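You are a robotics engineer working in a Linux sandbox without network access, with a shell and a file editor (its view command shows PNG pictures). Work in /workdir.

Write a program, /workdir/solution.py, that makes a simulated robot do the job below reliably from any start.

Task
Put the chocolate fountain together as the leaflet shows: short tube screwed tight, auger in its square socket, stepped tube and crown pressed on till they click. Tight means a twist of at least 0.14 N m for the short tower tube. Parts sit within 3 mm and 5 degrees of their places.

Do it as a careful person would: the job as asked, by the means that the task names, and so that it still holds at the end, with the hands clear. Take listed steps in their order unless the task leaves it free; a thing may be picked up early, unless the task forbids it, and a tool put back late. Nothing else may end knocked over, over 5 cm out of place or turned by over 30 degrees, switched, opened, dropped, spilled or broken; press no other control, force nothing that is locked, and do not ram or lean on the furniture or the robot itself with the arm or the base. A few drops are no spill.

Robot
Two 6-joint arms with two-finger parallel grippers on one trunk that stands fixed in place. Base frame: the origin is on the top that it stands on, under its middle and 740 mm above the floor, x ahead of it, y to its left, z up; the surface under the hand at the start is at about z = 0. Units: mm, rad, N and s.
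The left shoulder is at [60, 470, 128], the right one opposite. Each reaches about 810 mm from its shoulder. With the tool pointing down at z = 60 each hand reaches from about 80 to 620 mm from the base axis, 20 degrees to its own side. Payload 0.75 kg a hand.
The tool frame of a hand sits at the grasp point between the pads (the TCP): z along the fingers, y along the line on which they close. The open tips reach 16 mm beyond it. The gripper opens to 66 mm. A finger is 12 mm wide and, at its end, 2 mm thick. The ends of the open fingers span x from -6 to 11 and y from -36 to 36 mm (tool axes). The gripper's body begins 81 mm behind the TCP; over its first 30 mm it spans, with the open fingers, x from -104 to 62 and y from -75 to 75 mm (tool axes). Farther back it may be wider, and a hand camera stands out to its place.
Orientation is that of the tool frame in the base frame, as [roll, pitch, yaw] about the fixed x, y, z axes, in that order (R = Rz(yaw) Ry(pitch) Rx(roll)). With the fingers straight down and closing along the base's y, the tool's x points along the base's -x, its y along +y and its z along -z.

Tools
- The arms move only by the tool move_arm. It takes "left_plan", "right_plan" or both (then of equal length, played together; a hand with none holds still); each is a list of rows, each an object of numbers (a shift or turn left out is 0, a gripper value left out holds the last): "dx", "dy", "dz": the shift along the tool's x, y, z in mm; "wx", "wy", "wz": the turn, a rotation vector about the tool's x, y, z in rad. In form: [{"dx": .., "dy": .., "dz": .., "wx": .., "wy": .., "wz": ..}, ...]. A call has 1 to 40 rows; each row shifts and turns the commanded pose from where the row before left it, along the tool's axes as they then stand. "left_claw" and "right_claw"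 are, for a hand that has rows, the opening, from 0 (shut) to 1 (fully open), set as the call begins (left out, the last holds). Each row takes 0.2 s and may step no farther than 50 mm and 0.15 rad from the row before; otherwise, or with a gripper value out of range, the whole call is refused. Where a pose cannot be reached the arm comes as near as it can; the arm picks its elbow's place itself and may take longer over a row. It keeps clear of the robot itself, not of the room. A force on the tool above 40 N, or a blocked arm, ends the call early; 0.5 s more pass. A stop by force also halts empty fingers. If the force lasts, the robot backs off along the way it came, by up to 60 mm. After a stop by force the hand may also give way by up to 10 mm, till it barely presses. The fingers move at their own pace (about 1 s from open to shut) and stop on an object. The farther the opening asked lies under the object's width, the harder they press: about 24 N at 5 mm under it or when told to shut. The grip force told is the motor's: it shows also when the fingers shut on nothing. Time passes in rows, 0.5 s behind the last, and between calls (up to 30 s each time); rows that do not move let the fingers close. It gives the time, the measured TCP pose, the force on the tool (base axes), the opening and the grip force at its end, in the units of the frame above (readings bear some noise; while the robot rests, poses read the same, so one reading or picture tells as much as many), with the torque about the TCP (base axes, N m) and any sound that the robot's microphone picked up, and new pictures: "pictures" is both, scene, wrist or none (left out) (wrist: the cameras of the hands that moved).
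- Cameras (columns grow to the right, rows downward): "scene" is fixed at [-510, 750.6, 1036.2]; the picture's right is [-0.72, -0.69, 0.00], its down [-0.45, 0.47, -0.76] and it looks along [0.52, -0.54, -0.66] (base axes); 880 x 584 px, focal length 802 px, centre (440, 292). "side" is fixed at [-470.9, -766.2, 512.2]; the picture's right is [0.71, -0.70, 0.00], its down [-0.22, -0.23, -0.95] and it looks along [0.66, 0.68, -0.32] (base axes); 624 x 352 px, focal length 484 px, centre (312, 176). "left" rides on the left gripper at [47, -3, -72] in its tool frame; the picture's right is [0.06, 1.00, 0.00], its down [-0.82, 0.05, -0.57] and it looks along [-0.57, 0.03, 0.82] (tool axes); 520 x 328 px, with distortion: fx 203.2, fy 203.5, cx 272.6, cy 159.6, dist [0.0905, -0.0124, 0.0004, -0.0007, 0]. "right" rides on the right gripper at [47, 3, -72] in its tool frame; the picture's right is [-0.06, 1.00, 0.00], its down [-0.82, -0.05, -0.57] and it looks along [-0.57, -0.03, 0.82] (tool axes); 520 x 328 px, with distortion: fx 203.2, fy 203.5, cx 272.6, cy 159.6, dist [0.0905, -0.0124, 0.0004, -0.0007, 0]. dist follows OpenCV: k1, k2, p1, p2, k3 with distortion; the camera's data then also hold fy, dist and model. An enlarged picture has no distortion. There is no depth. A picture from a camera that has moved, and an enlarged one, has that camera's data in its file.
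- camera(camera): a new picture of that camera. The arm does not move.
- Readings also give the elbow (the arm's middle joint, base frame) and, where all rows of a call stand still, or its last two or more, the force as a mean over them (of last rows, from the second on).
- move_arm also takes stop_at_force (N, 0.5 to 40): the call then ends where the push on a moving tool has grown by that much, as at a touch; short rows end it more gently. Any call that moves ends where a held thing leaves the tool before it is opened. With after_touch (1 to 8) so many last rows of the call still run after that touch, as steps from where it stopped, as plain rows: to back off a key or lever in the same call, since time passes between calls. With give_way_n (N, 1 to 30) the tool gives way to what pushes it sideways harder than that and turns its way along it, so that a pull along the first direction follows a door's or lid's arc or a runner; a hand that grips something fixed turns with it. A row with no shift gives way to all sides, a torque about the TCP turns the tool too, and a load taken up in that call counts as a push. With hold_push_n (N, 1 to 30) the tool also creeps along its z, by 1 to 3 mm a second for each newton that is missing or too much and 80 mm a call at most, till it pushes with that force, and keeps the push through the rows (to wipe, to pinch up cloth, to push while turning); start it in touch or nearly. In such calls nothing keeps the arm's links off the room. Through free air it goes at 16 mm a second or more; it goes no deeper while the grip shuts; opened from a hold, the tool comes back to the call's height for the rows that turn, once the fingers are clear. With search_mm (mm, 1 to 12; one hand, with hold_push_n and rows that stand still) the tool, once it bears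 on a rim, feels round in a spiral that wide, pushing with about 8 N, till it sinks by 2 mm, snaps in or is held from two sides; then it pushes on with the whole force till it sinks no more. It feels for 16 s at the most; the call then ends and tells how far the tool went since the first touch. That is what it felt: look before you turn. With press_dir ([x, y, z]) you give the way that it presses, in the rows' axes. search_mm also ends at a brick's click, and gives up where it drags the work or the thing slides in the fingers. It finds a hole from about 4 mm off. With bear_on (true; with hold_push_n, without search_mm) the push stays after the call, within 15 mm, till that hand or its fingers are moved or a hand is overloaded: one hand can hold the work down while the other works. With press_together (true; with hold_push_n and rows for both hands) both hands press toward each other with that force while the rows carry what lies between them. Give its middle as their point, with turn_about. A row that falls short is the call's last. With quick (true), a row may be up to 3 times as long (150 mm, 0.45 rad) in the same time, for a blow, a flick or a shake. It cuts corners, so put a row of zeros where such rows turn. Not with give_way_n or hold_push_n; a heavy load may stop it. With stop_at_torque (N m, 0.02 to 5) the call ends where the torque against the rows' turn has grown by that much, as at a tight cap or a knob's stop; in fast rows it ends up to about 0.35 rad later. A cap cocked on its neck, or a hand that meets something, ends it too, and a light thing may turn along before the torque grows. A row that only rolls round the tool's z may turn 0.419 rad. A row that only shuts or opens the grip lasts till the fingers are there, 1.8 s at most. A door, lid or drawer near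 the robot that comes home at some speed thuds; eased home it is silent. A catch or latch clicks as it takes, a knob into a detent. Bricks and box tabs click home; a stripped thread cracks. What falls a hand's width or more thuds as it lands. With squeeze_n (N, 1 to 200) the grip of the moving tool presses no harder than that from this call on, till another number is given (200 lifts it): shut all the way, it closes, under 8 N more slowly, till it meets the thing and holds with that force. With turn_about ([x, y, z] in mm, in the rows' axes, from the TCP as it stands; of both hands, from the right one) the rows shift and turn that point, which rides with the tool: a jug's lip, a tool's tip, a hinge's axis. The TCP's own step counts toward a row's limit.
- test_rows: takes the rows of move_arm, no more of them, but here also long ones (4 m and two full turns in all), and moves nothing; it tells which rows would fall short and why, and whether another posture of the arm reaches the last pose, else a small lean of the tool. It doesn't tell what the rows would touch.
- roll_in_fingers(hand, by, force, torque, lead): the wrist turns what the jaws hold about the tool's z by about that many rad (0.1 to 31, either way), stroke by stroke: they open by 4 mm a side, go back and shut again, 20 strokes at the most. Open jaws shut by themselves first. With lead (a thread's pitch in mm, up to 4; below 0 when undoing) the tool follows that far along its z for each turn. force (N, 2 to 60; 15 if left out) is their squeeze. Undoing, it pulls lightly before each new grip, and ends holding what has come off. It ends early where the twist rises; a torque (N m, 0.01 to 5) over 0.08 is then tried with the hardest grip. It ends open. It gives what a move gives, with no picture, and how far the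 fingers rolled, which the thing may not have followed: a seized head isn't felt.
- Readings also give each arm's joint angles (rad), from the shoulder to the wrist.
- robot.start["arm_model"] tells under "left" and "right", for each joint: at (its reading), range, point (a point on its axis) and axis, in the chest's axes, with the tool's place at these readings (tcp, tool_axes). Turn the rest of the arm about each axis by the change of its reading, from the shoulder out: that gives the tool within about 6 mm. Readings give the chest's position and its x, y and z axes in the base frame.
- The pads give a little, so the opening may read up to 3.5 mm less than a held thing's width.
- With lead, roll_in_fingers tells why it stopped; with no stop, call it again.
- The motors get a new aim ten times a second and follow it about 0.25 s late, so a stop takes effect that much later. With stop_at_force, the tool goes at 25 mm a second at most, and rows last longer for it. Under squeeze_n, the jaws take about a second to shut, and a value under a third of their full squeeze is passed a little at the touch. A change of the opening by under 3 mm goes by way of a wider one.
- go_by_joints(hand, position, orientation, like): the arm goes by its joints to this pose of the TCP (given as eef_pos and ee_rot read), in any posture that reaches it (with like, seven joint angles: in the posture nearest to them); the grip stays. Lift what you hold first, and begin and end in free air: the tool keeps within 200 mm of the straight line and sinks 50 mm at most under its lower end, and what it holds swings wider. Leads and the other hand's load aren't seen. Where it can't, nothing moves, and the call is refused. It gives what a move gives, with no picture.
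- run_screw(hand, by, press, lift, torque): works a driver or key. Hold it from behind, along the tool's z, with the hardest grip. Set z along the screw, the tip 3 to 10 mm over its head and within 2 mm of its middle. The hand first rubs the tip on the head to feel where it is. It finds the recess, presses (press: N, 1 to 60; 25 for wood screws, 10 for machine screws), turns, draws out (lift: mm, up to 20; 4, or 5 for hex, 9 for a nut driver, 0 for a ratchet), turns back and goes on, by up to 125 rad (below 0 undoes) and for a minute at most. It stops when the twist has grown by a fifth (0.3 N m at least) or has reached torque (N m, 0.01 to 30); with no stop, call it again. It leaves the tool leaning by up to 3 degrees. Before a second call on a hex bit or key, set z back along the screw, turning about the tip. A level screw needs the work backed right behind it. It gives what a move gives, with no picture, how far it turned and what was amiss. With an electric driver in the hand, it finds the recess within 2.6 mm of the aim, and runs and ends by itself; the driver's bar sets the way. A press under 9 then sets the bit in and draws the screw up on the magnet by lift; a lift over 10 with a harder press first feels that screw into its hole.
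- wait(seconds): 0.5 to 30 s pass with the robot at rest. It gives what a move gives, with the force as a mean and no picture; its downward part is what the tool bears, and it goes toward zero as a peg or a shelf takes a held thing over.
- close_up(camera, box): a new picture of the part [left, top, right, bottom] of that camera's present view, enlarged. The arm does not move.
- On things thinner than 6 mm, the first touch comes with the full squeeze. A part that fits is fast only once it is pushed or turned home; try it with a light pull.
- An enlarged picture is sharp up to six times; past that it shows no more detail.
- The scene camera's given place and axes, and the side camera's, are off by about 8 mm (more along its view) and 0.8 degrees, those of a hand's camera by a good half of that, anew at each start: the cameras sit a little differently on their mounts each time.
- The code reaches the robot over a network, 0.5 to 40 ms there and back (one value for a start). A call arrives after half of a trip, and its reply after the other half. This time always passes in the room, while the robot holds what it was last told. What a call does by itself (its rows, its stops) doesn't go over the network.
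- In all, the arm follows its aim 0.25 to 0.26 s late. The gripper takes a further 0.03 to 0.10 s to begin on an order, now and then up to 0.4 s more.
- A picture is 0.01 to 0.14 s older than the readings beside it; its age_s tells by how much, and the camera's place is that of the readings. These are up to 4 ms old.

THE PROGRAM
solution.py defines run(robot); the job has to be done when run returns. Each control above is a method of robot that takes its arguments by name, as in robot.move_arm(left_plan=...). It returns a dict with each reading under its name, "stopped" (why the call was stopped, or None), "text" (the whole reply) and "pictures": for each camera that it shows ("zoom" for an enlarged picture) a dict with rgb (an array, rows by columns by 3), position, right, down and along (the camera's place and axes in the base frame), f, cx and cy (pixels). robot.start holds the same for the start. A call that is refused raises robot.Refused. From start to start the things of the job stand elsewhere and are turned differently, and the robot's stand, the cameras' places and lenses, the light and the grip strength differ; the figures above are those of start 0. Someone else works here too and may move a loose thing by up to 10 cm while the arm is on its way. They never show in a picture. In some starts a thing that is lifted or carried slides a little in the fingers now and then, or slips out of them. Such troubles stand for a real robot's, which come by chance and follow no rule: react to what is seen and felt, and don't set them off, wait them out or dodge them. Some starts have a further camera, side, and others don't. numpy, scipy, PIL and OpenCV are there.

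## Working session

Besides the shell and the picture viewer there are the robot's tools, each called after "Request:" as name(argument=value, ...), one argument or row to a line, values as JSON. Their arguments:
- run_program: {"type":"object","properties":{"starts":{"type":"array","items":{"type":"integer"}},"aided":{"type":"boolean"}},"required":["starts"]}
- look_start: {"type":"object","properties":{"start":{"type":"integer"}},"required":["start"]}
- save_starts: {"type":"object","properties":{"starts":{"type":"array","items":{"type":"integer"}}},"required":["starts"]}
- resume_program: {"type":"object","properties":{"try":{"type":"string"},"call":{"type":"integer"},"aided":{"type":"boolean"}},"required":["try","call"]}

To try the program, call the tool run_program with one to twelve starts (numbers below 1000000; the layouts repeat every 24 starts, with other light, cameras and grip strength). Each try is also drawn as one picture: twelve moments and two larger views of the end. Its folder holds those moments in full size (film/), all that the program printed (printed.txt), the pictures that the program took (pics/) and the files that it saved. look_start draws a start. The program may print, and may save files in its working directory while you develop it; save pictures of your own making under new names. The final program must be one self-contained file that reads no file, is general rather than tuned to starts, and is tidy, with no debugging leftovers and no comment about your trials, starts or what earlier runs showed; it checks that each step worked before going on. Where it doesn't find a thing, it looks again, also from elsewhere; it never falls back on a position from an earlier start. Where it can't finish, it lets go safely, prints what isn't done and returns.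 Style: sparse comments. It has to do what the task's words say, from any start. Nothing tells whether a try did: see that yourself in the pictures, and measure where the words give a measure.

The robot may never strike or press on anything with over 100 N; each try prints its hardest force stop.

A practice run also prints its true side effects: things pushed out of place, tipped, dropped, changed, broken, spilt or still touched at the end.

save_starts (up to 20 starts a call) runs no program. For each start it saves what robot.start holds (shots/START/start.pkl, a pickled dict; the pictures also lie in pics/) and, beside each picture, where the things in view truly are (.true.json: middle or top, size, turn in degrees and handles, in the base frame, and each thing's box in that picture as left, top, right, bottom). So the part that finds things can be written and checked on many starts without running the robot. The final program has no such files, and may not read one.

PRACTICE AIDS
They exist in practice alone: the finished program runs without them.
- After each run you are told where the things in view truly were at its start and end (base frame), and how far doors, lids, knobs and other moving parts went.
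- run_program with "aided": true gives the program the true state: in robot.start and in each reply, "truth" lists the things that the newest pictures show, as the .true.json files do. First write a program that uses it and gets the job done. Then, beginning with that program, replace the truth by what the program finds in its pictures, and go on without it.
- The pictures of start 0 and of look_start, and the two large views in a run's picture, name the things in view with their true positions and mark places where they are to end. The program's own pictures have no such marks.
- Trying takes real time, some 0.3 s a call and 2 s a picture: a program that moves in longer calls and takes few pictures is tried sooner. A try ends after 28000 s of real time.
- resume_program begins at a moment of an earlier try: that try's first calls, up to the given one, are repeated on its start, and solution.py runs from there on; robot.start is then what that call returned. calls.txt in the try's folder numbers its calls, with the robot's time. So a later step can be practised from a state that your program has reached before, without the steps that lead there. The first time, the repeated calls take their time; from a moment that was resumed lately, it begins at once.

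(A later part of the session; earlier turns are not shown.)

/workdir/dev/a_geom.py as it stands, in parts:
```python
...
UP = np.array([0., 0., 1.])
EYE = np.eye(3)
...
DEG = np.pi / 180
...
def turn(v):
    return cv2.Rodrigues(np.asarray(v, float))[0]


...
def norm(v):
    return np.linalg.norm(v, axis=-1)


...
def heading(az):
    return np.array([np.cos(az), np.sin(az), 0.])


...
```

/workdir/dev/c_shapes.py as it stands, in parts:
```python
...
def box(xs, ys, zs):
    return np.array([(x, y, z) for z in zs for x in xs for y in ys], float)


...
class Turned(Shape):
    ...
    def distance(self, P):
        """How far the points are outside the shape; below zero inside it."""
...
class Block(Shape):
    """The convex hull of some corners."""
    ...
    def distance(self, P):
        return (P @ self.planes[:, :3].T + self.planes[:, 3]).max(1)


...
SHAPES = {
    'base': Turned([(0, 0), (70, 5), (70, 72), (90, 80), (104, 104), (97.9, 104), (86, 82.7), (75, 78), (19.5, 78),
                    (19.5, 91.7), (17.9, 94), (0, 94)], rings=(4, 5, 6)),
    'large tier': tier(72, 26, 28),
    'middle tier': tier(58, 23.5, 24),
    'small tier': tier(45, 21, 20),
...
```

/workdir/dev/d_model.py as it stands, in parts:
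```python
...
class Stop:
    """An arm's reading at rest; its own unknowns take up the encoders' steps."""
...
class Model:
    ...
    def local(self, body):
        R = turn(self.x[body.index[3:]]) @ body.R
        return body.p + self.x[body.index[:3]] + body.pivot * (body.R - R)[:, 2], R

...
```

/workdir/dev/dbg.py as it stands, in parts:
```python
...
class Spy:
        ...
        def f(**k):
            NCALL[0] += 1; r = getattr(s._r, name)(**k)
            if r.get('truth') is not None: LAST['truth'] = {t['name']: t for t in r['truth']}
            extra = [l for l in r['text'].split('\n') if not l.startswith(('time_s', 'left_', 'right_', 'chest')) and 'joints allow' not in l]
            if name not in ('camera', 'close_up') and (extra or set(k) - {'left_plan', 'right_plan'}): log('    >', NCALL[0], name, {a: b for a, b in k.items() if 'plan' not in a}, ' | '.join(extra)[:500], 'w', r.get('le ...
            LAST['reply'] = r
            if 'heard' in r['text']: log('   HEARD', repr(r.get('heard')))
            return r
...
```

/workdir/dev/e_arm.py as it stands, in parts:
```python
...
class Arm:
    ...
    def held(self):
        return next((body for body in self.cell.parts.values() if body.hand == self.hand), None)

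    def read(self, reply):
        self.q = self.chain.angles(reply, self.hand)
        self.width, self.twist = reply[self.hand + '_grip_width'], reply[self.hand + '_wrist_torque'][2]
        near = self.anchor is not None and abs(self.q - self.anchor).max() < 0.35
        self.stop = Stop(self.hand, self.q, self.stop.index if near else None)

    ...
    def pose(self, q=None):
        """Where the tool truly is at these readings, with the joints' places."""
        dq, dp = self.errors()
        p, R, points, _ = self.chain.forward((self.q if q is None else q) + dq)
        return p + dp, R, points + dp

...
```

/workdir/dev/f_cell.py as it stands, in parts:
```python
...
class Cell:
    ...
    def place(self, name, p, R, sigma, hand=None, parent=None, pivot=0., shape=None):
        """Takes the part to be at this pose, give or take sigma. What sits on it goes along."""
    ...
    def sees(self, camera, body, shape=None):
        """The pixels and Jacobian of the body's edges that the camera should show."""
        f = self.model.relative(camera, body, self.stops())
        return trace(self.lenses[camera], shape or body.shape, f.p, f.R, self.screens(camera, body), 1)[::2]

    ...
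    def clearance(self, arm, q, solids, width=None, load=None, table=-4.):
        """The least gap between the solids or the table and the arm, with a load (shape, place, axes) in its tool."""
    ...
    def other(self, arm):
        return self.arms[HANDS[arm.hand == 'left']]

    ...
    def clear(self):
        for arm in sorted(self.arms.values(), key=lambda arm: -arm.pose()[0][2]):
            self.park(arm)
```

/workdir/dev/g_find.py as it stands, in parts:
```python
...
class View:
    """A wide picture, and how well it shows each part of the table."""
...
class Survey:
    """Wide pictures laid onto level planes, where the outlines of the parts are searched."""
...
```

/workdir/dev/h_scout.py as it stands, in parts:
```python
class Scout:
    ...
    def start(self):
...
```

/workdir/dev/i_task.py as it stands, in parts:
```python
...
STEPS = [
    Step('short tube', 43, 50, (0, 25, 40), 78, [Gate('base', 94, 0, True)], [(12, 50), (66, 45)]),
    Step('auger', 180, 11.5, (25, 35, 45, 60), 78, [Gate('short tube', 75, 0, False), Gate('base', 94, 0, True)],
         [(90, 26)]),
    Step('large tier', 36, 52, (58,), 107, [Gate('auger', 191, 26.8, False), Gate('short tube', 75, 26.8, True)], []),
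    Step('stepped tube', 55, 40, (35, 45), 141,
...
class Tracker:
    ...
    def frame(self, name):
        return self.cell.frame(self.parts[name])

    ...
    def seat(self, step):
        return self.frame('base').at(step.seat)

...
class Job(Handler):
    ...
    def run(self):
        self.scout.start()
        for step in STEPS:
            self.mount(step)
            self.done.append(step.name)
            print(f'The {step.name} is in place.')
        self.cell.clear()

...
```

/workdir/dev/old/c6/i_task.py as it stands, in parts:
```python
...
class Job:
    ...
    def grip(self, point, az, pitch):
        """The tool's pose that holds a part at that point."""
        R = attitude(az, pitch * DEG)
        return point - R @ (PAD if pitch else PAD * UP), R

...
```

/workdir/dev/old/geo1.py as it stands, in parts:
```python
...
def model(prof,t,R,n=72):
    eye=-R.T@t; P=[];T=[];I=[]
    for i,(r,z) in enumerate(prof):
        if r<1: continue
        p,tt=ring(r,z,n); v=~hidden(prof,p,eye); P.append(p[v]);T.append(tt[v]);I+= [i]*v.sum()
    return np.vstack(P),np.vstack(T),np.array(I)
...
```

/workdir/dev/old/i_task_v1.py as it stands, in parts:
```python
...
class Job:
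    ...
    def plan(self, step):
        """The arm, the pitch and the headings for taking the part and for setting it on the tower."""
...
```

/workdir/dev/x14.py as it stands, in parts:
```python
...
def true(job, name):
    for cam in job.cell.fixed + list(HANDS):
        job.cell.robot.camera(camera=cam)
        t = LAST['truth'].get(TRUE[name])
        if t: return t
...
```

```bash
cd /workdir/dev; cat > mc.py <<'EOF'
# offline planning test on random layouts, with ideal arms and eyes
import sys, glob, json, pickle, re, time, traceback, os
os.environ['OMP_NUM_THREADS'] = os.environ['OPENBLAS_NUM_THREADS'] = '1'
src = ''.join(open(f).read() for f in sorted(glob.glob('/workdir/dev/[a-j]_*.py')))
src = '\n'.join('' if re.match(r'\s*log\(', l) else l for l in src.split('\n'))
open(f'/tmp/mc_src.py', 'w').write(src); exec(compile(src, '/tmp/mc_src.py', 'exec'))
np.set_printoptions(precision=0, suppress=True, linewidth=200)
TRUE = {'base': 'fountain base', 'leaflet': 'fountain leaflet', 'large tier': 'large fountain tier', 'middle tier': 'middle fountain tier', 'small tier': 'small fountain tier', 'crown': 'fountain crown', 'short tube': 'short tower tube', 'stepped tube': 'stepped tower tube', 'stand': 'auger stand'}
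LAY = []
for k in range(24):
    d = {t['name']: t for f in glob.glob(f'/workdir/shots/{k}/pics/*.true.json') for t in json.load(open(f))['things']}
    LAY.append({n: (np.array(d[m]['centre']) * [1, 1, 0], d[m]['yaw'] * DEG) for n, m in TRUE.items() if m in d})
LAY[14].setdefault('base', (np.array([300., 0, 0]), -90 * DEG))
def leaflet(p, yaw, more=0):
    ends = (-190 - more, 190 + more)
    return Block(np.r_[box((-65 - more / 5, 100 + more), ends, (0,)), box((55, 75 + 2 * more), ends, (266,))]), p, turn(UP * (yaw + 90 * DEG))
def layout(rng, mode):
    while True:
        L0 = LAY[rng.integers(24)]
        if len(L0) == 9: break
    L = dict(L0); leaf = leaflet(*L['leaflet'])
    def free(n, p):
        r = SHAPES[n].radius
        if not (-20 < p[0] < 600 and abs(p[1]) < 580): return False
        if leaf[0].distance((p[None] - leaf[1]) @ leaf[2])[0] < r + 15 or norm(p) < r + 62 or min(norm(p - [60, s * 470, 0]) for s in (1, -1)) < r + 110: return False
        return all(norm(p - L[m][0]) > r + SHAPES[m].radius + 25 for m in L if m not in (n, 'leaflet'))
    names = [n for n in L if n not in ('base', 'leaflet')]
    for n in (rng.permutation(names) if mode else []):
        for _ in range(50):
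            o = LAY[rng.integers(24)].get(n)
            if o is not None and free(n, p := o[0] + rng.uniform(-30, 30, 3) * [1, 1, 0]): L[n] = p, o[1]; break
    for n in rng.permutation(names)[:2]:
        for _ in range(50):
            if free(n, p := L[n][0] + rng.uniform(40, 100) * heading(rng.uniform(0, 7))): L[n] = p, L[n][1] + rng.uniform(-.5, .5); break
    return L
G = {}
def drive(self, path, touch=False, claw=None, **options):
    cell = self.cell
    if claw is not None: self.width = claw
    cur = G.get('step')
    solids = [(SHAPES[n], p, turn(UP * yaw)) for n, (p, yaw) in G['L'].items() if n != 'leaflet' and n != cur and n not in G['job'].done and not (n == 'stand' and cur == 'auger')]
    solids += [leaflet(*G['L']['leaflet'])] + cell.fixtures[:4] + cell.other(self).solids() * (not G.get('meet'))
    if 'auger' not in G['job'].done and cur != 'auger': solids.append((SHAPES['auger'], G['L']['stand'][0] + 5 * UP, EYE))
    load = self.held and (self.held.shape, *self.model.local(self.held))
    if cur == 'short tube' or cur == 'auger': load = None
    for q in path[::-2]:
        gap = cell.clearance(self, q, solids, load=load, table=-50)
        if gap < G['gap'][0]: G['gap'] = gap, cur, self.hand, [f.name for f in traceback.extract_stack()[-5:-1]], self.pose(q)[0], int(np.argmin([cell.clearance(self, q, [s], load=load, table=-50) for s in solids])) - len(solids)
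    self.q, self.twist = path[-1], 0.; self.stop = Stop(self.hand, self.q)
    return {'stopped': None}
Arm.drive = drive
def jaws(self, width): self.width = width or G['width']
Arm.jaws = jaws
Cell.look = lambda self, camera, body, shape=None, yaws=(0,): len(self.sees(camera, body, shape)[0]) >= 25
View.__init__ = lambda self, cell, camera, screens=(): setattr(self, 'camera', camera)
Survey.__init__ = lambda *a: None
Survey.candidates = lambda self, n, taken: [(G['L'][n][0], turn(UP * G['L'][n][1]))]
Survey.leaflet = lambda self: leaflet(*G['L']['leaflet'], 35)
def wrapm(cls, name):
    def deco(f):
        old = getattr(cls, name); setattr(cls, name, lambda self, *a, **k: f(old, self, *a, **k))
    return deco
@wrapm(Handler, 'grasp')
def _(old, self, step, plan, away): G['width'] = plan.grip.width or 2; old(self, step, plan, away)
@wrapm(Handler, 'hand_over')
def _(old, self, step):
    G['notes'].append('handover ' + step.name); G['meet'] = 1
    try: old(self, step)
    finally: G['meet'] = 0
@wrapm(Job, 'mount')
def _(old, self, step): G['step'] = step.name; old(self, step)
@wrapm(Job, 'finish')
def _(old, self, step):
    self.cell.place(step.name, self.seat(step) + UP * 3 * (step.name == 'short tube'), self.frame('base').R, [1] * 6, parent=self.parts['base'])
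    if step.name == 'stepped tube': self.cell.snaps = int(G['rng'].random() < .5)
    old(self, step)
@wrapm(Job, 'stroke')
def _(old, self, arm, angle, **k):
    old(self, arm, angle, **k); f = self.frame('short tube')
    if f.p[2] < 79: arm.twist = .5
    self.cell.place('short tube', self.seat(STEPS[0]), f.R, [1] * 6, parent=self.parts['base'])
@wrapm(Job, 'press')
def _(old, self, *a, **k): self.cell.snaps += 1; old(self, *a, **k)
@wrapm(Job, 'enter')
def _(old, self, step, gate):
    w = self.cell.other(self.plan.arm)
    if gate.tight and len(self.cell.sees(w.hand, self.parts[gate.part])[0]) < 25: G['notes'].append('unwatched ' + step.name)
    old(self, step, gate)
@wrapm(Job, 'recover')
def _(old, self, step, trouble):
    G['notes'].append(f'{step.name}: {trouble} in {[f.name for f in traceback.extract_tb(trouble.__traceback__)[-4:] if f.name not in ("_", "<lambda>")]}'); old(self, step, trouble)
class Robot:
    Refused = ZeroDivisionError
def trial(seed):
    rng = np.random.default_rng(seed); G.clear(); G.update(L=layout(rng, seed % 2), rng=rng, gap=(99,), notes=[], width=50)
    robot = Robot(); robot.start = pickle.load(open(f'/workdir/shots/{rng.integers(24)}/start.pkl', 'rb'))
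    t = time.time(); job = G['job'] = Job(robot)
    try: job.run(); res = 'ok'
    except Exception as e: res = f'FAIL {G.get("step")} {e!r} {G["L"].get(G.get("step"), G["L"]["stand"])[0]} {[f.name for f in traceback.extract_tb(e.__traceback__)[-5:]]}'
    _print(seed, res, f'{time.time() - t:.0f}s', 'GAP ' + str(G['gap']) if G['gap'][0] < 2 else '', sorted(set(G['notes'])) or '', flush=True)
    return job
_print = print
def print(*a): pass
if __name__ == '__main__':
    for seed in eval(sys.argv[1]): trial(seed)
EOF
timeout 500 python3 -B mc.py 'range(4)'
```

```text
0 ok 32s  
1 ok 34s  
2 ok 37s  
3 ok 40s  
```

```bash
cd /workdir/dev; nohup python3 -B mc.py 'range(4,110,2)' > /tmp/mc_a.txt 2>&1 &
cd /workdir/dev; sleep 3; nohup python3 -B mc.py 'range(5,110,2)' > /tmp/mc_b.txt 2>&1 &
sleep 1; tail -n 3 /workdir/solution.py
```

```text
    except Trouble as e: log(traceback.format_exc()); print('FAILED', repr(e)); job.give_up()
    except Exception as e: log(traceback.format_exc()); print('CRASH', repr(e))
    finally: save_record(job.cell); print('real', round(time.time() - t0), 'cpu', round(time.process_time()))
```

Request:
run_program(
  starts=[21,23,45,47,36,37,38,39,40,41,42,43],
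  aided=true,
)

```text
start 21: the program ran to its end; ended at 750 s after 467 calls; force stops 0; side effects: none; picture: runs/033_start21/film.png
truly, at the start (base frame, mm): fountain auger middle [104.0, -353.0, 101.0], turned -90.0 degrees; large fountain tier middle [182.0, 149.0, 21.0], turned -91.0 degrees; middle fountain tier middle [375.0, -239.0, 19.0], turned -97.0 degrees; small fountain tier middle [232.0, -285.0, 17.0], turned 70.0 degrees; short tower tube middle [19.0, -255.0, 38.0], turned 161.0 degrees; stepped tower tube middle [408.0, -16.0, 56.0], turned 129.0 degrees; fountain crown middle [329.0, 193.0, 16.0], turned 68.0 degrees; fountain leaflet middle [492.0, 324.0, 133.0], turned -90.0 degrees; auger stand middle [104.0, -353.0, 11.0], turned -90.0 degrees; fountain base middle [250.0, -50.0, 52.0], turned -90.0 degrees
truly, at the end (base frame, mm): fountain auger middle [250.0, -50.0, 174.0], turned -90.0 degrees; large fountain tier middle [250.0, -51.0, 128.0], turned -137.0 degrees; middle fountain tier middle [250.0, -50.0, 174.0], turned -98.0 degrees; small fountain tier middle [250.0, -50.0, 214.0], turned 158.0 degrees; short tower tube middle [250.0, -50.0, 116.0], turned -76.0 degrees; stepped tower tube middle [250.0, -50.0, 197.0], turned 114.0 degrees; fountain crown middle [250.0, -50.0, 257.0], turned -22.0 degrees; fountain leaflet middle [492.0, 324.0, 133.0], turned -90.0 degrees; auger stand middle [104.0, -354.0, 11.0], turned -90.0 degrees
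The short tube is tightened with 0.30 N m.
The short tube is in place.
The auger is in place.
The large tier is in place.
The stepped tube is in place.
The middle tier is in place.
The small tier is in place.
The crown is in place.
ALL DONE 2
real 2037 cpu 228

start 23: the program ran to its end; ended at 717 s after 449 calls; force stops 0; side effects: none; picture: runs/033_start23/film.png
truly, at the start (base frame, mm): fountain auger middle [194.0, -369.0, 101.0], turned -92.0 degrees; large fountain tier middle [177.0, 173.0, 21.0], turned 151.0 degrees; middle fountain tier middle [337.0, -296.0, 19.0], turned -48.0 degrees; small fountain tier middle [426.0, -489.0, 17.0], turned -61.0 degrees; short tower tube middle [148.0, -98.0, 38.0], turned 146.0 degrees; stepped tower tube middle [494.0, -82.0, 56.0], turned -156.0 degrees; fountain crown middle [223.0, 372.0, 16.0], turned -6.0 degrees; auger stand middle [194.0, -369.0, 11.0], turned -92.0 degrees; fountain base middle [300.0, -50.0, 52.0], turned -90.0 degrees; fountain leaflet middle [521.0, 309.0, 133.0], turned -79.0 degrees
truly, at the end (base frame, mm): fountain auger middle [300.0, -50.0, 174.0], turned -91.0 degrees; large fountain tier middle [300.0, -50.0, 128.0], turned 105.0 degrees; middle fountain tier middle [300.0, -50.0, 174.0], turned 11.0 degrees; small fountain tier middle [300.0, -50.0, 214.0], turned 73.0 degrees; short tower tube middle [300.0, -50.0, 116.0], turned -22.0 degrees; stepped tower tube middle [300.0, -50.0, 197.0], turned -154.0 degrees; fountain crown middle [300.0, -50.0, 257.0], turned -131.0 degrees; auger stand middle [194.0, -369.0, 11.0], turned -92.0 degrees; fountain leaflet middle [521.0, 309.0, 133.0], turned -79.0 degrees
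The short tube is tightened with 0.45 N m.
The short tube is in place.
The auger is in place.
The large tier is in place.
The stepped tube is in place.
The middle tier is in place.
The small tier is in place.
The crown is in place.
ALL DONE 2
real 1927 cpu 211

start 45: the program ran to its end; ended at 760 s after 468 calls; force stops 0; side effects: none; picture: runs/033_start45/film.png
truly, at the start (base frame, mm): fountain auger middle [104.0, -353.0, 101.0], turned -90.0 degrees; large fountain tier middle [182.0, 149.0, 21.0], turned -91.0 degrees; middle fountain tier middle [375.0, -239.0, 19.0], turned -97.0 degrees; small fountain tier middle [232.0, -285.0, 17.0], turned 70.0 degrees; short tower tube middle [19.0, -255.0, 38.0], turned 161.0 degrees; stepped tower tube middle [408.0, -16.0, 56.0], turned 129.0 degrees; fountain crown middle [329.0, 193.0, 16.0], turned 68.0 degrees; fountain leaflet middle [492.0, 324.0, 133.0], turned -90.0 degrees; auger stand middle [104.0, -353.0, 11.0], turned -90.0 degrees
truly, at the end (base frame, mm): fountain auger middle [250.0, -50.0, 174.0], turned -92.0 degrees; large fountain tier middle [250.0, -50.0, 128.0], turned -137.0 degrees; middle fountain tier middle [250.0, -49.0, 174.0], turned -88.0 degrees; small fountain tier middle [250.0, -49.0, 214.0], turned 147.0 degrees; short tower tube middle [250.0, -50.0, 116.0], turned -48.0 degrees; stepped tower tube middle [250.0, -50.0, 197.0], turned 114.0 degrees; fountain crown middle [250.0, -50.0, 257.0], turned -37.0 degrees; fountain leaflet middle [492.0, 324.0, 133.0], turned -90.0 degrees; auger stand middle [104.0, -353.0, 11.0], turned -90.0 degrees
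The short tube is tightened with 0.60 N m.
The short tube is in place.
The auger is in place.
The large tier is in place.
The stepped tube is in place.
The middle tier is in place.
Setback with the small tier: a part has left the right hand.
The small tier is in place.
The crown is in place.
ALL DONE 2
real 1992 cpu 226

start 47: the program ran to its end; ended at 722 s after 453 calls; force stops 0; side effects: none; picture: runs/033_start47/film.png
truly, at the start (base frame, mm): fountain auger middle [194.0, -369.0, 101.0], turned -92.0 degrees; large fountain tier middle [177.0, 173.0, 21.0], turned 151.0 degrees; middle fountain tier middle [337.0, -296.0, 19.0], turned -48.0 degrees; small fountain tier middle [426.0, -489.0, 17.0], turned -61.0 degrees; short tower tube middle [148.0, -98.0, 38.0], turned 146.0 degrees; stepped tower tube middle [494.0, -82.0, 56.0], turned -156.0 degrees; fountain crown middle [223.0, 372.0, 16.0], turned -6.0 degrees; fountain base middle [300.0, -50.0, 52.0], turned -90.0 degrees; auger stand middle [194.0, -369.0, 11.0], turned -92.0 degrees; fountain leaflet middle [521.0, 309.0, 133.0], turned -79.0 degrees
truly, at the end (base frame, mm): fountain auger middle [300.0, -50.0, 174.0], turned -92.0 degrees; large fountain tier middle [300.0, -50.0, 128.0], turned 104.0 degrees; middle fountain tier middle [301.0, -49.0, 174.0], turned 25.0 degrees; small fountain tier middle [300.0, -50.0, 214.0], turned 85.0 degrees; short tower tube middle [300.0, -50.0, 116.0], turned -20.0 degrees; stepped tower tube middle [300.0, -50.0, 197.0], turned -155.0 degrees; fountain crown middle [300.0, -50.0, 257.0], turned -128.0 degrees; auger stand middle [193.0, -370.0, 11.0], turned -91.0 degrees; fountain leaflet middle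 [521.0, 309.0, 133.0], turned -79.0 degrees
The short tube is tightened with 0.74 N m.
The short tube is in place.
The auger is in place.
The large tier is in place.
The stepped tube is in place.
The middle tier is in place.
The small tier is in place.
The crown is in place.
ALL DONE 2
real 1947 cpu 209

start 36: the program ran to its end; ended at 1106 s after 581 calls; force stops 0; side effects: none; picture: runs/033_start36/film.png
truly, at the start (base frame, mm): fountain auger middle [178.0, -197.0, 101.0], turned -84.0 degrees; large fountain tier middle [217.0, 292.0, 21.0], turned -178.0 degrees; middle fountain tier middle [329.0, -192.0, 19.0], turned 166.0 degrees; small fountain tier middle [221.0, -350.0, 17.0], turned 153.0 degrees; short tower tube middle [54.0, -167.0, 38.0], turned -49.0 degrees; stepped tower tube middle [89.0, 66.0, 56.0], turned -107.0 degrees; fountain crown middle [343.0, 220.0, 16.0], turned 153.0 degrees; fountain base middle [250.0, 50.0, 52.0], turned -90.0 degrees; auger stand middle [178.0, -197.0, 11.0], turned -84.0 degrees; fountain leaflet middle [527.0, 354.0, 133.0], turned -90.0 degrees
truly, at the end (base frame, mm): fountain auger middle [250.0, 50.0, 174.0], turned -89.0 degrees; large fountain tier middle [250.0, 50.0, 128.0], turned 121.0 degrees; middle fountain tier middle [250.0, 50.0, 174.0], turned 139.0 degrees; small fountain tier middle [250.0, 50.0, 214.0], turned 96.0 degrees; short tower tube middle [250.0, 50.0, 116.0], turned 102.0 degrees; stepped tower tube middle [250.0, 50.0, 197.0], turned -92.0 degrees; fountain crown middle [250.0, 50.0, 257.0], turned -156.0 degrees; fountain leaflet middle [527.0, 354.0, 133.0], turned -90.0 degrees
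Setback with the short tube: the short tube does not show in the hand.
Setback with the short tube: the short tube is not where it was.
The short tube is tightened with 0.48 N m.
The short tube is in place.
The auger is in place.
The large tier is in place.
The stepped tube is in place.
The middle tier is in place.
Setback with the small tier: a part has left the right hand.
The small tier is in place.
The crown is in place.
ALL DONE 2
real 2726 cpu 398

start 37: the program ran to its end; ended at 768 s after 473 calls; force stops 0; side effects: none; picture: runs/033_start37/film.png
truly, at the start (base frame, mm): fountain auger middle [223.0, -195.0, 101.0], turned -59.0 degrees; large fountain tier middle [341.0, 278.0, 21.0], turned -102.0 degrees; middle fountain tier middle [466.0, -147.0, 19.0], turned -127.0 degrees; small fountain tier middle [342.0, -388.0, 17.0], turned -73.0 degrees; short tower tube middle [57.0, -164.0, 38.0], turned 113.0 degrees; stepped tower tube middle [193.0, 296.0, 56.0], turned 4.0 degrees; fountain crown middle [319.0, 434.0, 16.0], turned -32.0 degrees; fountain base middle [250.0, 0.0, 52.0], turned -90.0 degrees; auger stand middle [223.0, -195.0, 11.0], turned -59.0 degrees; fountain leaflet middle [540.0, 302.0, 133.0], turned -90.0 degrees
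truly, at the end (base frame, mm): fountain auger middle [250.0, 0.0, 174.0], turned -86.0 degrees; large fountain tier middle [250.0, -1.0, 128.0], turned -98.0 degrees; middle fountain tier middle [250.0, 0.0, 174.0], turned -68.0 degrees; small fountain tier middle [250.0, 1.0, 214.0], turned 57.0 degrees; short tower tube middle [250.0, 0.0, 116.0], turned -93.0 degrees; stepped tower tube middle [250.0, 0.0, 197.0], turned -85.0 degrees; fountain crown middle [250.0, 0.0, 257.0], turned -177.0 degrees; fountain leaflet middle [540.0, 302.0, 133.0], turned -90.0 degrees
The short tube is tightened with 0.31 N m.
The short tube is in place.
The auger is in place.
The large tier is in place.
The stepped tube is in place.
The middle tier is in place.
The small tier is in place.
The crown is in place.
ALL DONE 2
real 2088 cpu 231

start 38: the program ran to its end; ended at 929 s after 582 calls; force stops 0; side effects: none; picture: runs/033_start38/film.png
truly, at the start (base frame, mm): fountain auger middle [270.0, -262.0, 101.0], turned -72.0 degrees; large fountain tier middle [254.0, 220.0, 21.0], turned -91.0 degrees; middle fountain tier middle [422.0, -214.0, 19.0], turned 42.0 degrees; small fountain tier middle [133.0, -286.0, 17.0], turned 14.0 degrees; short tower tube middle [221.0, -155.0, 38.0], turned 114.0 degrees; stepped tower tube middle [227.0, 396.0, 56.0], turned 53.0 degrees; fountain crown middle [45.0, 125.0, 16.0], turned -153.0 degrees; fountain leaflet middle [579.0, 330.0, 133.0], turned -89.0 degrees; auger stand middle [270.0, -262.0, 11.0], turned -72.0 degrees; fountain base middle [300.0, 0.0, 52.0], turned -90.0 degrees
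truly, at the end (base frame, mm): fountain auger middle [300.0, 0.0, 174.0], turned -90.0 degrees; large fountain tier middle [300.0, -1.0, 128.0], turned -33.0 degrees; middle fountain tier middle [300.0, 0.0, 174.0], turned 105.0 degrees; small fountain tier middle [300.0, 0.0, 214.0], turned -93.0 degrees; short tower tube middle [300.0, 0.0, 116.0], turned -63.0 degrees; stepped tower tube middle [300.0, 0.0, 197.0], turned -77.0 degrees; fountain crown middle [300.0, 0.0, 257.0], turned -33.0 degrees; auger stand middle [268.0, -262.0, 11.0], turned -72.0 degrees; fountain leaflet middle [579.0, 330.0, 133.0], turned -89.0 degrees
The short tube is tightened with 0.30 N m.
The short tube is in place.
The auger is in place.
Setback with the large tier: the large tier is not where it was.
The large tier is in place.
Setback with the stepped tube: the stepped tube does not go onto the short tube.
The stepped tube is in place.
The middle tier is in place.
The small tier is in place.
The crown is in place.
ALL DONE 2
real 2515 cpu 329

start 39: the program ran to its end; ended at 742 s after 450 calls; force stops 0; side effects: none; picture: runs/033_start39/film.png
truly, at the start (base frame, mm): fountain auger middle [257.0, -336.0, 101.0], turned -99.0 degrees; large fountain tier middle [289.0, 343.0, 21.0], turned -89.0 degrees; middle fountain tier middle [40.0, -175.0, 19.0], turned 42.0 degrees; small fountain tier middle [417.0, -263.0, 17.0], turned 75.0 degrees; short tower tube middle [95.0, -31.0, 38.0], turned 65.0 degrees; stepped tower tube middle [298.0, 161.0, 56.0], turned 20.0 degrees; fountain crown middle [62.0, 308.0, 16.0], turned 160.0 degrees; auger stand middle [257.0, -336.0, 11.0], turned -99.0 degrees; fountain leaflet middle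 [568.0, 214.0, 133.0], turned -89.0 degrees
truly, at the end (base frame, mm): fountain auger middle [300.0, -50.0, 174.0], turned -91.0 degrees; large fountain tier middle [301.0, -49.0, 128.0], turned -166.0 degrees; middle fountain tier middle [300.0, -49.0, 174.0], turned -32.0 degrees; small fountain tier middle [300.0, -50.0, 214.0], turned 164.0 degrees; short tower tube middle [300.0, -50.0, 116.0], turned 166.0 degrees; stepped tower tube middle [300.0, -50.0, 197.0], turned -58.0 degrees; fountain crown middle [300.0, -50.0, 257.0], turned 40.0 degrees; auger stand middle [255.0, -336.0, 11.0], turned -98.0 degrees
The short tube is tightened with 0.40 N m.
The short tube is in place.
The auger is in place.
The large tier is in place.
The stepped tube is in place.
The middle tier is in place.
The small tier is in place.
The crown is in place.
ALL DONE 2
real 1966 cpu 218

start 40: the program ran to its end; ended at 756 s after 450 calls; force stops 0; side effects: none; picture: runs/033_start40/film.png
truly, at the start (base frame, mm): fountain auger middle [248.0, -187.0, 101.0], turned -100.0 degrees; large fountain tier middle [346.0, 228.0, 21.0], turned -5.0 degrees; middle fountain tier middle [456.0, -253.0, 19.0], turned 127.0 degrees; small fountain tier middle [222.0, -488.0, 17.0], turned -107.0 degrees; short tower tube middle [113.0, -61.0, 38.0], turned 85.0 degrees; stepped tower tube middle [150.0, 212.0, 56.0], turned 17.0 degrees; fountain crown middle [239.0, 509.0, 16.0], turned 97.0 degrees; fountain base middle [300.0, 0.0, 52.0], turned -90.0 degrees; auger stand middle [248.0, -187.0, 11.0], turned -100.0 degrees; fountain leaflet middle [575.0, 285.0, 133.0], turned -93.0 degrees
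truly, at the end (base frame, mm): fountain auger middle [300.0, 0.0, 174.0], turned -90.0 degrees; large fountain tier middle [300.0, 0.0, 128.0], turned 8.0 degrees; middle fountain tier middle [300.0, 1.0, 174.0], turned -159.0 degrees; small fountain tier middle [300.0, 1.0, 214.0], turned 103.0 degrees; short tower tube middle [300.0, 0.0, 116.0], turned -109.0 degrees; stepped tower tube middle [300.0, 0.0, 197.0], turned 105.0 degrees; fountain crown middle [300.0, 0.0, 257.0], turned -81.0 degrees
The short tube is tightened with 0.57 N m.
The short tube is in place.
The auger is in place.
The large tier is in place.
The stepped tube is in place.
The middle tier is in place.
The small tier is in place.
The crown is in place.
ALL DONE 2
real 2134 cpu 220

start 41: the program ran to its end; ended at 772 s after 479 calls; force stops 0; side effects: none; picture: runs/033_start41/film.png
truly, at the start (base frame, mm): fountain auger middle [121.0, -207.0, 101.0], turned -123.0 degrees; large fountain tier middle [344.0, 286.0, 21.0], turned -86.0 degrees; middle fountain tier middle [379.0, -166.0, 19.0], turned 179.0 degrees; small fountain tier middle [187.0, -362.0, 17.0], turned 80.0 degrees; short tower tube middle [11.0, 110.0, 38.0], turned -154.0 degrees; stepped tower tube middle [103.0, 288.0, 56.0], turned -53.0 degrees; fountain crown middle [213.0, 376.0, 16.0], turned -89.0 degrees; fountain base middle [250.0, 50.0, 52.0], turned -90.0 degrees; auger stand middle [121.0, -207.0, 11.0], turned -123.0 degrees; fountain leaflet middle [551.0, 368.0, 133.0], turned -89.0 degrees
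truly, at the end (base frame, mm): fountain auger middle [250.0, 50.0, 174.0], turned -90.0 degrees; large fountain tier middle [250.0, 50.0, 128.0], turned -164.0 degrees; middle fountain tier middle [250.0, 50.0, 174.0], turned -107.0 degrees; small fountain tier middle [250.0, 50.0, 214.0], turned -14.0 degrees; short tower tube middle [250.0, 50.0, 116.0], turned 55.0 degrees; stepped tower tube middle [250.0, 50.0, 197.0], turned -114.0 degrees; fountain crown middle [250.0, 50.0, 257.0], turned 148.0 degrees; fountain leaflet middle [551.0, 368.0, 133.0], turned -89.0 degrees
The short tube is tightened with 0.37 N m.
The short tube is in place.
The auger is in place.
Setback with the large tier: the large tier is not where it was.
The large tier is in place.
The stepped tube is in place.
The middle tier is in place.
The small tier is in place.
The crown is in place.
ALL DONE 2
real 2184 cpu 227

start 42: the program ran to its end; ended at 783 s after 473 calls; force stops 0; side effects: none; picture: runs/033_start42/film.png
truly, at the start (base frame, mm): fountain auger middle [127.0, -285.0, 101.0], turned -77.0 degrees; large fountain tier middle [301.0, 262.0, 21.0], turned 103.0 degrees; middle fountain tier middle [327.0, -145.0, 19.0], turned 89.0 degrees; small fountain tier middle [380.0, -309.0, 17.0], turned 116.0 degrees; short tower tube middle [101.0, -145.0, 38.0], turned -75.0 degrees; stepped tower tube middle [122.0, 261.0, 56.0], turned 175.0 degrees; fountain crown middle [197.0, 406.0, 16.0], turned 1.0 degrees; fountain base middle [250.0, 50.0, 52.0], turned -90.0 degrees; auger stand middle [127.0, -285.0, 11.0], turned -77.0 degrees; fountain leaflet middle [550.0, 351.0, 133.0], turned -91.0 degrees
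truly, at the end (base frame, mm): fountain auger middle [250.0, 51.0, 174.0], turned -90.0 degrees; large fountain tier middle [250.0, 49.0, 128.0], turned 117.0 degrees; middle fountain tier middle [250.0, 50.0, 174.0], turned 43.0 degrees; small fountain tier middle [250.0, 51.0, 214.0], turned -125.0 degrees; short tower tube middle [250.0, 50.0, 116.0], turned 26.0 degrees; stepped tower tube middle [250.0, 50.0, 197.0], turned -126.0 degrees; fountain crown middle [250.0, 50.0, 257.0], turned 179.0 degrees; fountain leaflet middle [550.0, 351.0, 133.0], turned -91.0 degrees; auger stand middle [127.0, -286.0, 11.0], turned -77.0 degrees
Setback with the short tube: the short tube is not where it was.
The short tube is tightened with 0.47 N m.
The short tube is in place.
The auger is in place.
The large tier is in place.
The stepped tube is in place.
The middle tier is in place.
The small tier is in place.
The crown is in place.
ALL DONE 2
real 2164 cpu 230

start 43: the program ran to its end; ended at 992 s after 415 calls; force stops 0; side effects: cf auger is still touched; picture: runs/033_start43/film.png
truly, at the start (base frame, mm): fountain auger middle [257.0, -214.0, 101.0], turned -87.0 degrees; large fountain tier middle [339.0, 223.0, 21.0], turned 178.0 degrees; middle fountain tier middle [427.0, -215.0, 19.0], turned -178.0 degrees; small fountain tier middle [461.0, -459.0, 17.0], turned -40.0 degrees; short tower tube middle [1.0, -211.0, 38.0], turned 167.0 degrees; stepped tower tube middle [120.0, 158.0, 56.0], turned 175.0 degrees; fountain crown middle [198.0, 418.0, 16.0], turned 44.0 degrees; fountain base middle [300.0, 0.0, 52.0], turned -90.0 degrees; auger stand middle [257.0, -214.0, 11.0], turned -87.0 degrees; fountain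 leaflet middle [576.0, 308.0, 133.0], turned -92.0 degrees
truly, at the end (base frame, mm): fountain auger middle [38.0, 50.0, 18.0], turned -38.0 degrees; large fountain tier middle [339.0, 223.0, 21.0], turned 178.0 degrees; middle fountain tier middle [427.0, -215.0, 19.0], turned -178.0 degrees; small fountain tier middle [461.0, -459.0, 17.0], turned -40.0 degrees; short tower tube middle [300.0, 0.0, 116.0], turned -52.0 degrees; stepped tower tube middle [120.0, 158.0, 56.0], turned 175.0 degrees; fountain crown middle [198.0, 418.0, 16.0], turned 44.0 degrees; fountain base middle [300.0, 0.0, 52.0], turned -90.0 degrees; auger stand middle [256.0, -214.0, 11.0], turned -87.0 degrees
Setback with the short tube: the short tube does not show in the hand.
The short tube is tightened with 0.31 N m.
The short tube is in place.
Setback with the auger: the right arm does not reach [298.  -3. 278.].
Setback with the auger: the auger is held awry.
Setback with the auger: the auger is not in the hand.
Setback with the auger: the auger is not where it was.
Setback with the auger: the left arm has no clear way.
Setback with the auger: the right arm has no clear way.
Setback with the auger: the left arm has no clear way.
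Setback with the auger: the left arm has no clear way.
FAILED Trouble('the left arm has no clear way')
real 2939 cpu 709
```

```bash
cd /workdir/dev; ls; wc -l [a-j]_*.py; ps aux | grep mc.py | head; tail -n 60 /tmp/mc_a.txt; echo; tail -n 60 /tmp/mc_b.txt
```

```text
a_geom.py
b_vision.py
build.sh
c_shapes.py
ck.py
ck.sh
d_model.py
dbg.py
drops.py
e_arm.py
f_cell.py
fake.py
final.sh
g_find.py
h_scout.py
i_task.py
j_run.py
lg.sh
log.txt
mc.py
mont.py
off.py
old
tool.py
x10.py
x11.py
x12.py
x13.py
x14.py
x15.py
x16.py
x7.py
x8.py
x9.py
    95 a_geom.py
   193 b_vision.py
   222 c_shapes.py
   178 d_model.py
   142 e_arm.py
   187 f_cell.py
   207 g_find.py
   163 h_scout.py
   673 i_task.py
     9 j_run.py
  2069 total
agent    10863  0.0  0.0   4320  2656 ?        S    21:25   0:00 grep mc.py
4 ok 40s  
6 ok 47s  
8 ok 52s  
10 ok 81s  
12 ok 68s  
14 ok 100s  
16 ok 220s  
18 ok 114s  
20 ok 90s  
22 ok 170s  
24 ok 105s  
26 ok 138s  
28 ok 141s  
30 ok 131s  
32 ok 158s  
34 ok 191s  
36 ok 221s  
38 ok 102s  
40 ok 94s  
42 ok 79s  
44 ok 51s  
46 ok 60s  
48 ok 51s  
50 ok 80s  
52 ok 69s  
54 ok 47s  
56 ok 67s  
58 ok 53s  
60 ok 32s  
62 ok 34s  
64 ok 52s  
66 ok 50s  
68 ok 38s  
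70 ok 52s  

5 ok 40s  
7 ok 48s  
9 ok 50s  
11 ok 73s  
13 ok 71s  
15 FAIL None Trouble('the short tube is not to be found') [  96. -232.    0.] ['trial', 'run', 'start'] 18s  
17 ok 210s  
19 ok 132s  
21 ok 100s  
23 ok 103s  
25 ok 171s  
27 ok 136s  
29 ok 141s GAP (np.float64(1.8319842285303451), 'crown', 'left', ['mount', 'take', 'shift', 'slide'], array([ 33., 334.,  49.]), -7) 
31 ok 142s  
33 ok 168s  
35 ok 162s  
37 ok 252s  
39 ok 133s  
41 ok 83s  
43 ok 78s  
45 ok 54s  
47 ok 60s  
49 ok 46s  
51 ok 55s  
53 ok 90s  
55 ok 61s  
57 ok 49s  
59 ok 68s  
61 ok 38s  
63 ok 31s  
65 ok 34s  
67 ok 41s  
69 FAIL None Trouble('the middle tier is not to be found') [ 211. -221.    0.] ['trial', 'run', 'start'] 19s  
71 ok 41s  
73 ok 36s  
75 ok 49s  
```

```bash
cd /workdir; ls runs | tail -30; ls runs/033_start43 | head -30; cat runs/033_start43/printed.txt | tail -40
```

```text
029_start12
029_start13
029_start14
029_start15
029_start16
029_start17
029_start18
029_start19
029_start20
029_start21
029_start22
029_start23
030_start13
030_start16
030_start17
030_start21
030_start23
031_start16
033_start21
033_start23
033_start36
033_start37
033_start38
033_start39
033_start40
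033_start41
033_start42
033_start43
033_start45
033_start47
calls.txt
ck
film
film.png
fits
log.txt
pics
printed.txt
record.pkl
solution.py
Setback with the short tube: the short tube does not show in the hand.
The short tube is tightened with 0.31 N m.
The short tube is in place.
Setback with the auger: the right arm does not reach [298.  -3. 278.].
Setback with the auger: the auger is held awry.
Setback with the auger: the auger is not in the hand.
Setback with the auger: the auger is not where it was.
Setback with the auger: the left arm has no clear way.
Setback with the auger: the right arm has no clear way.
Setback with the auger: the left arm has no clear way.
Setback with the auger: the left arm has no clear way.
FAILED Trouble('the left arm has no clear way')
real 2939 cpu 709
```

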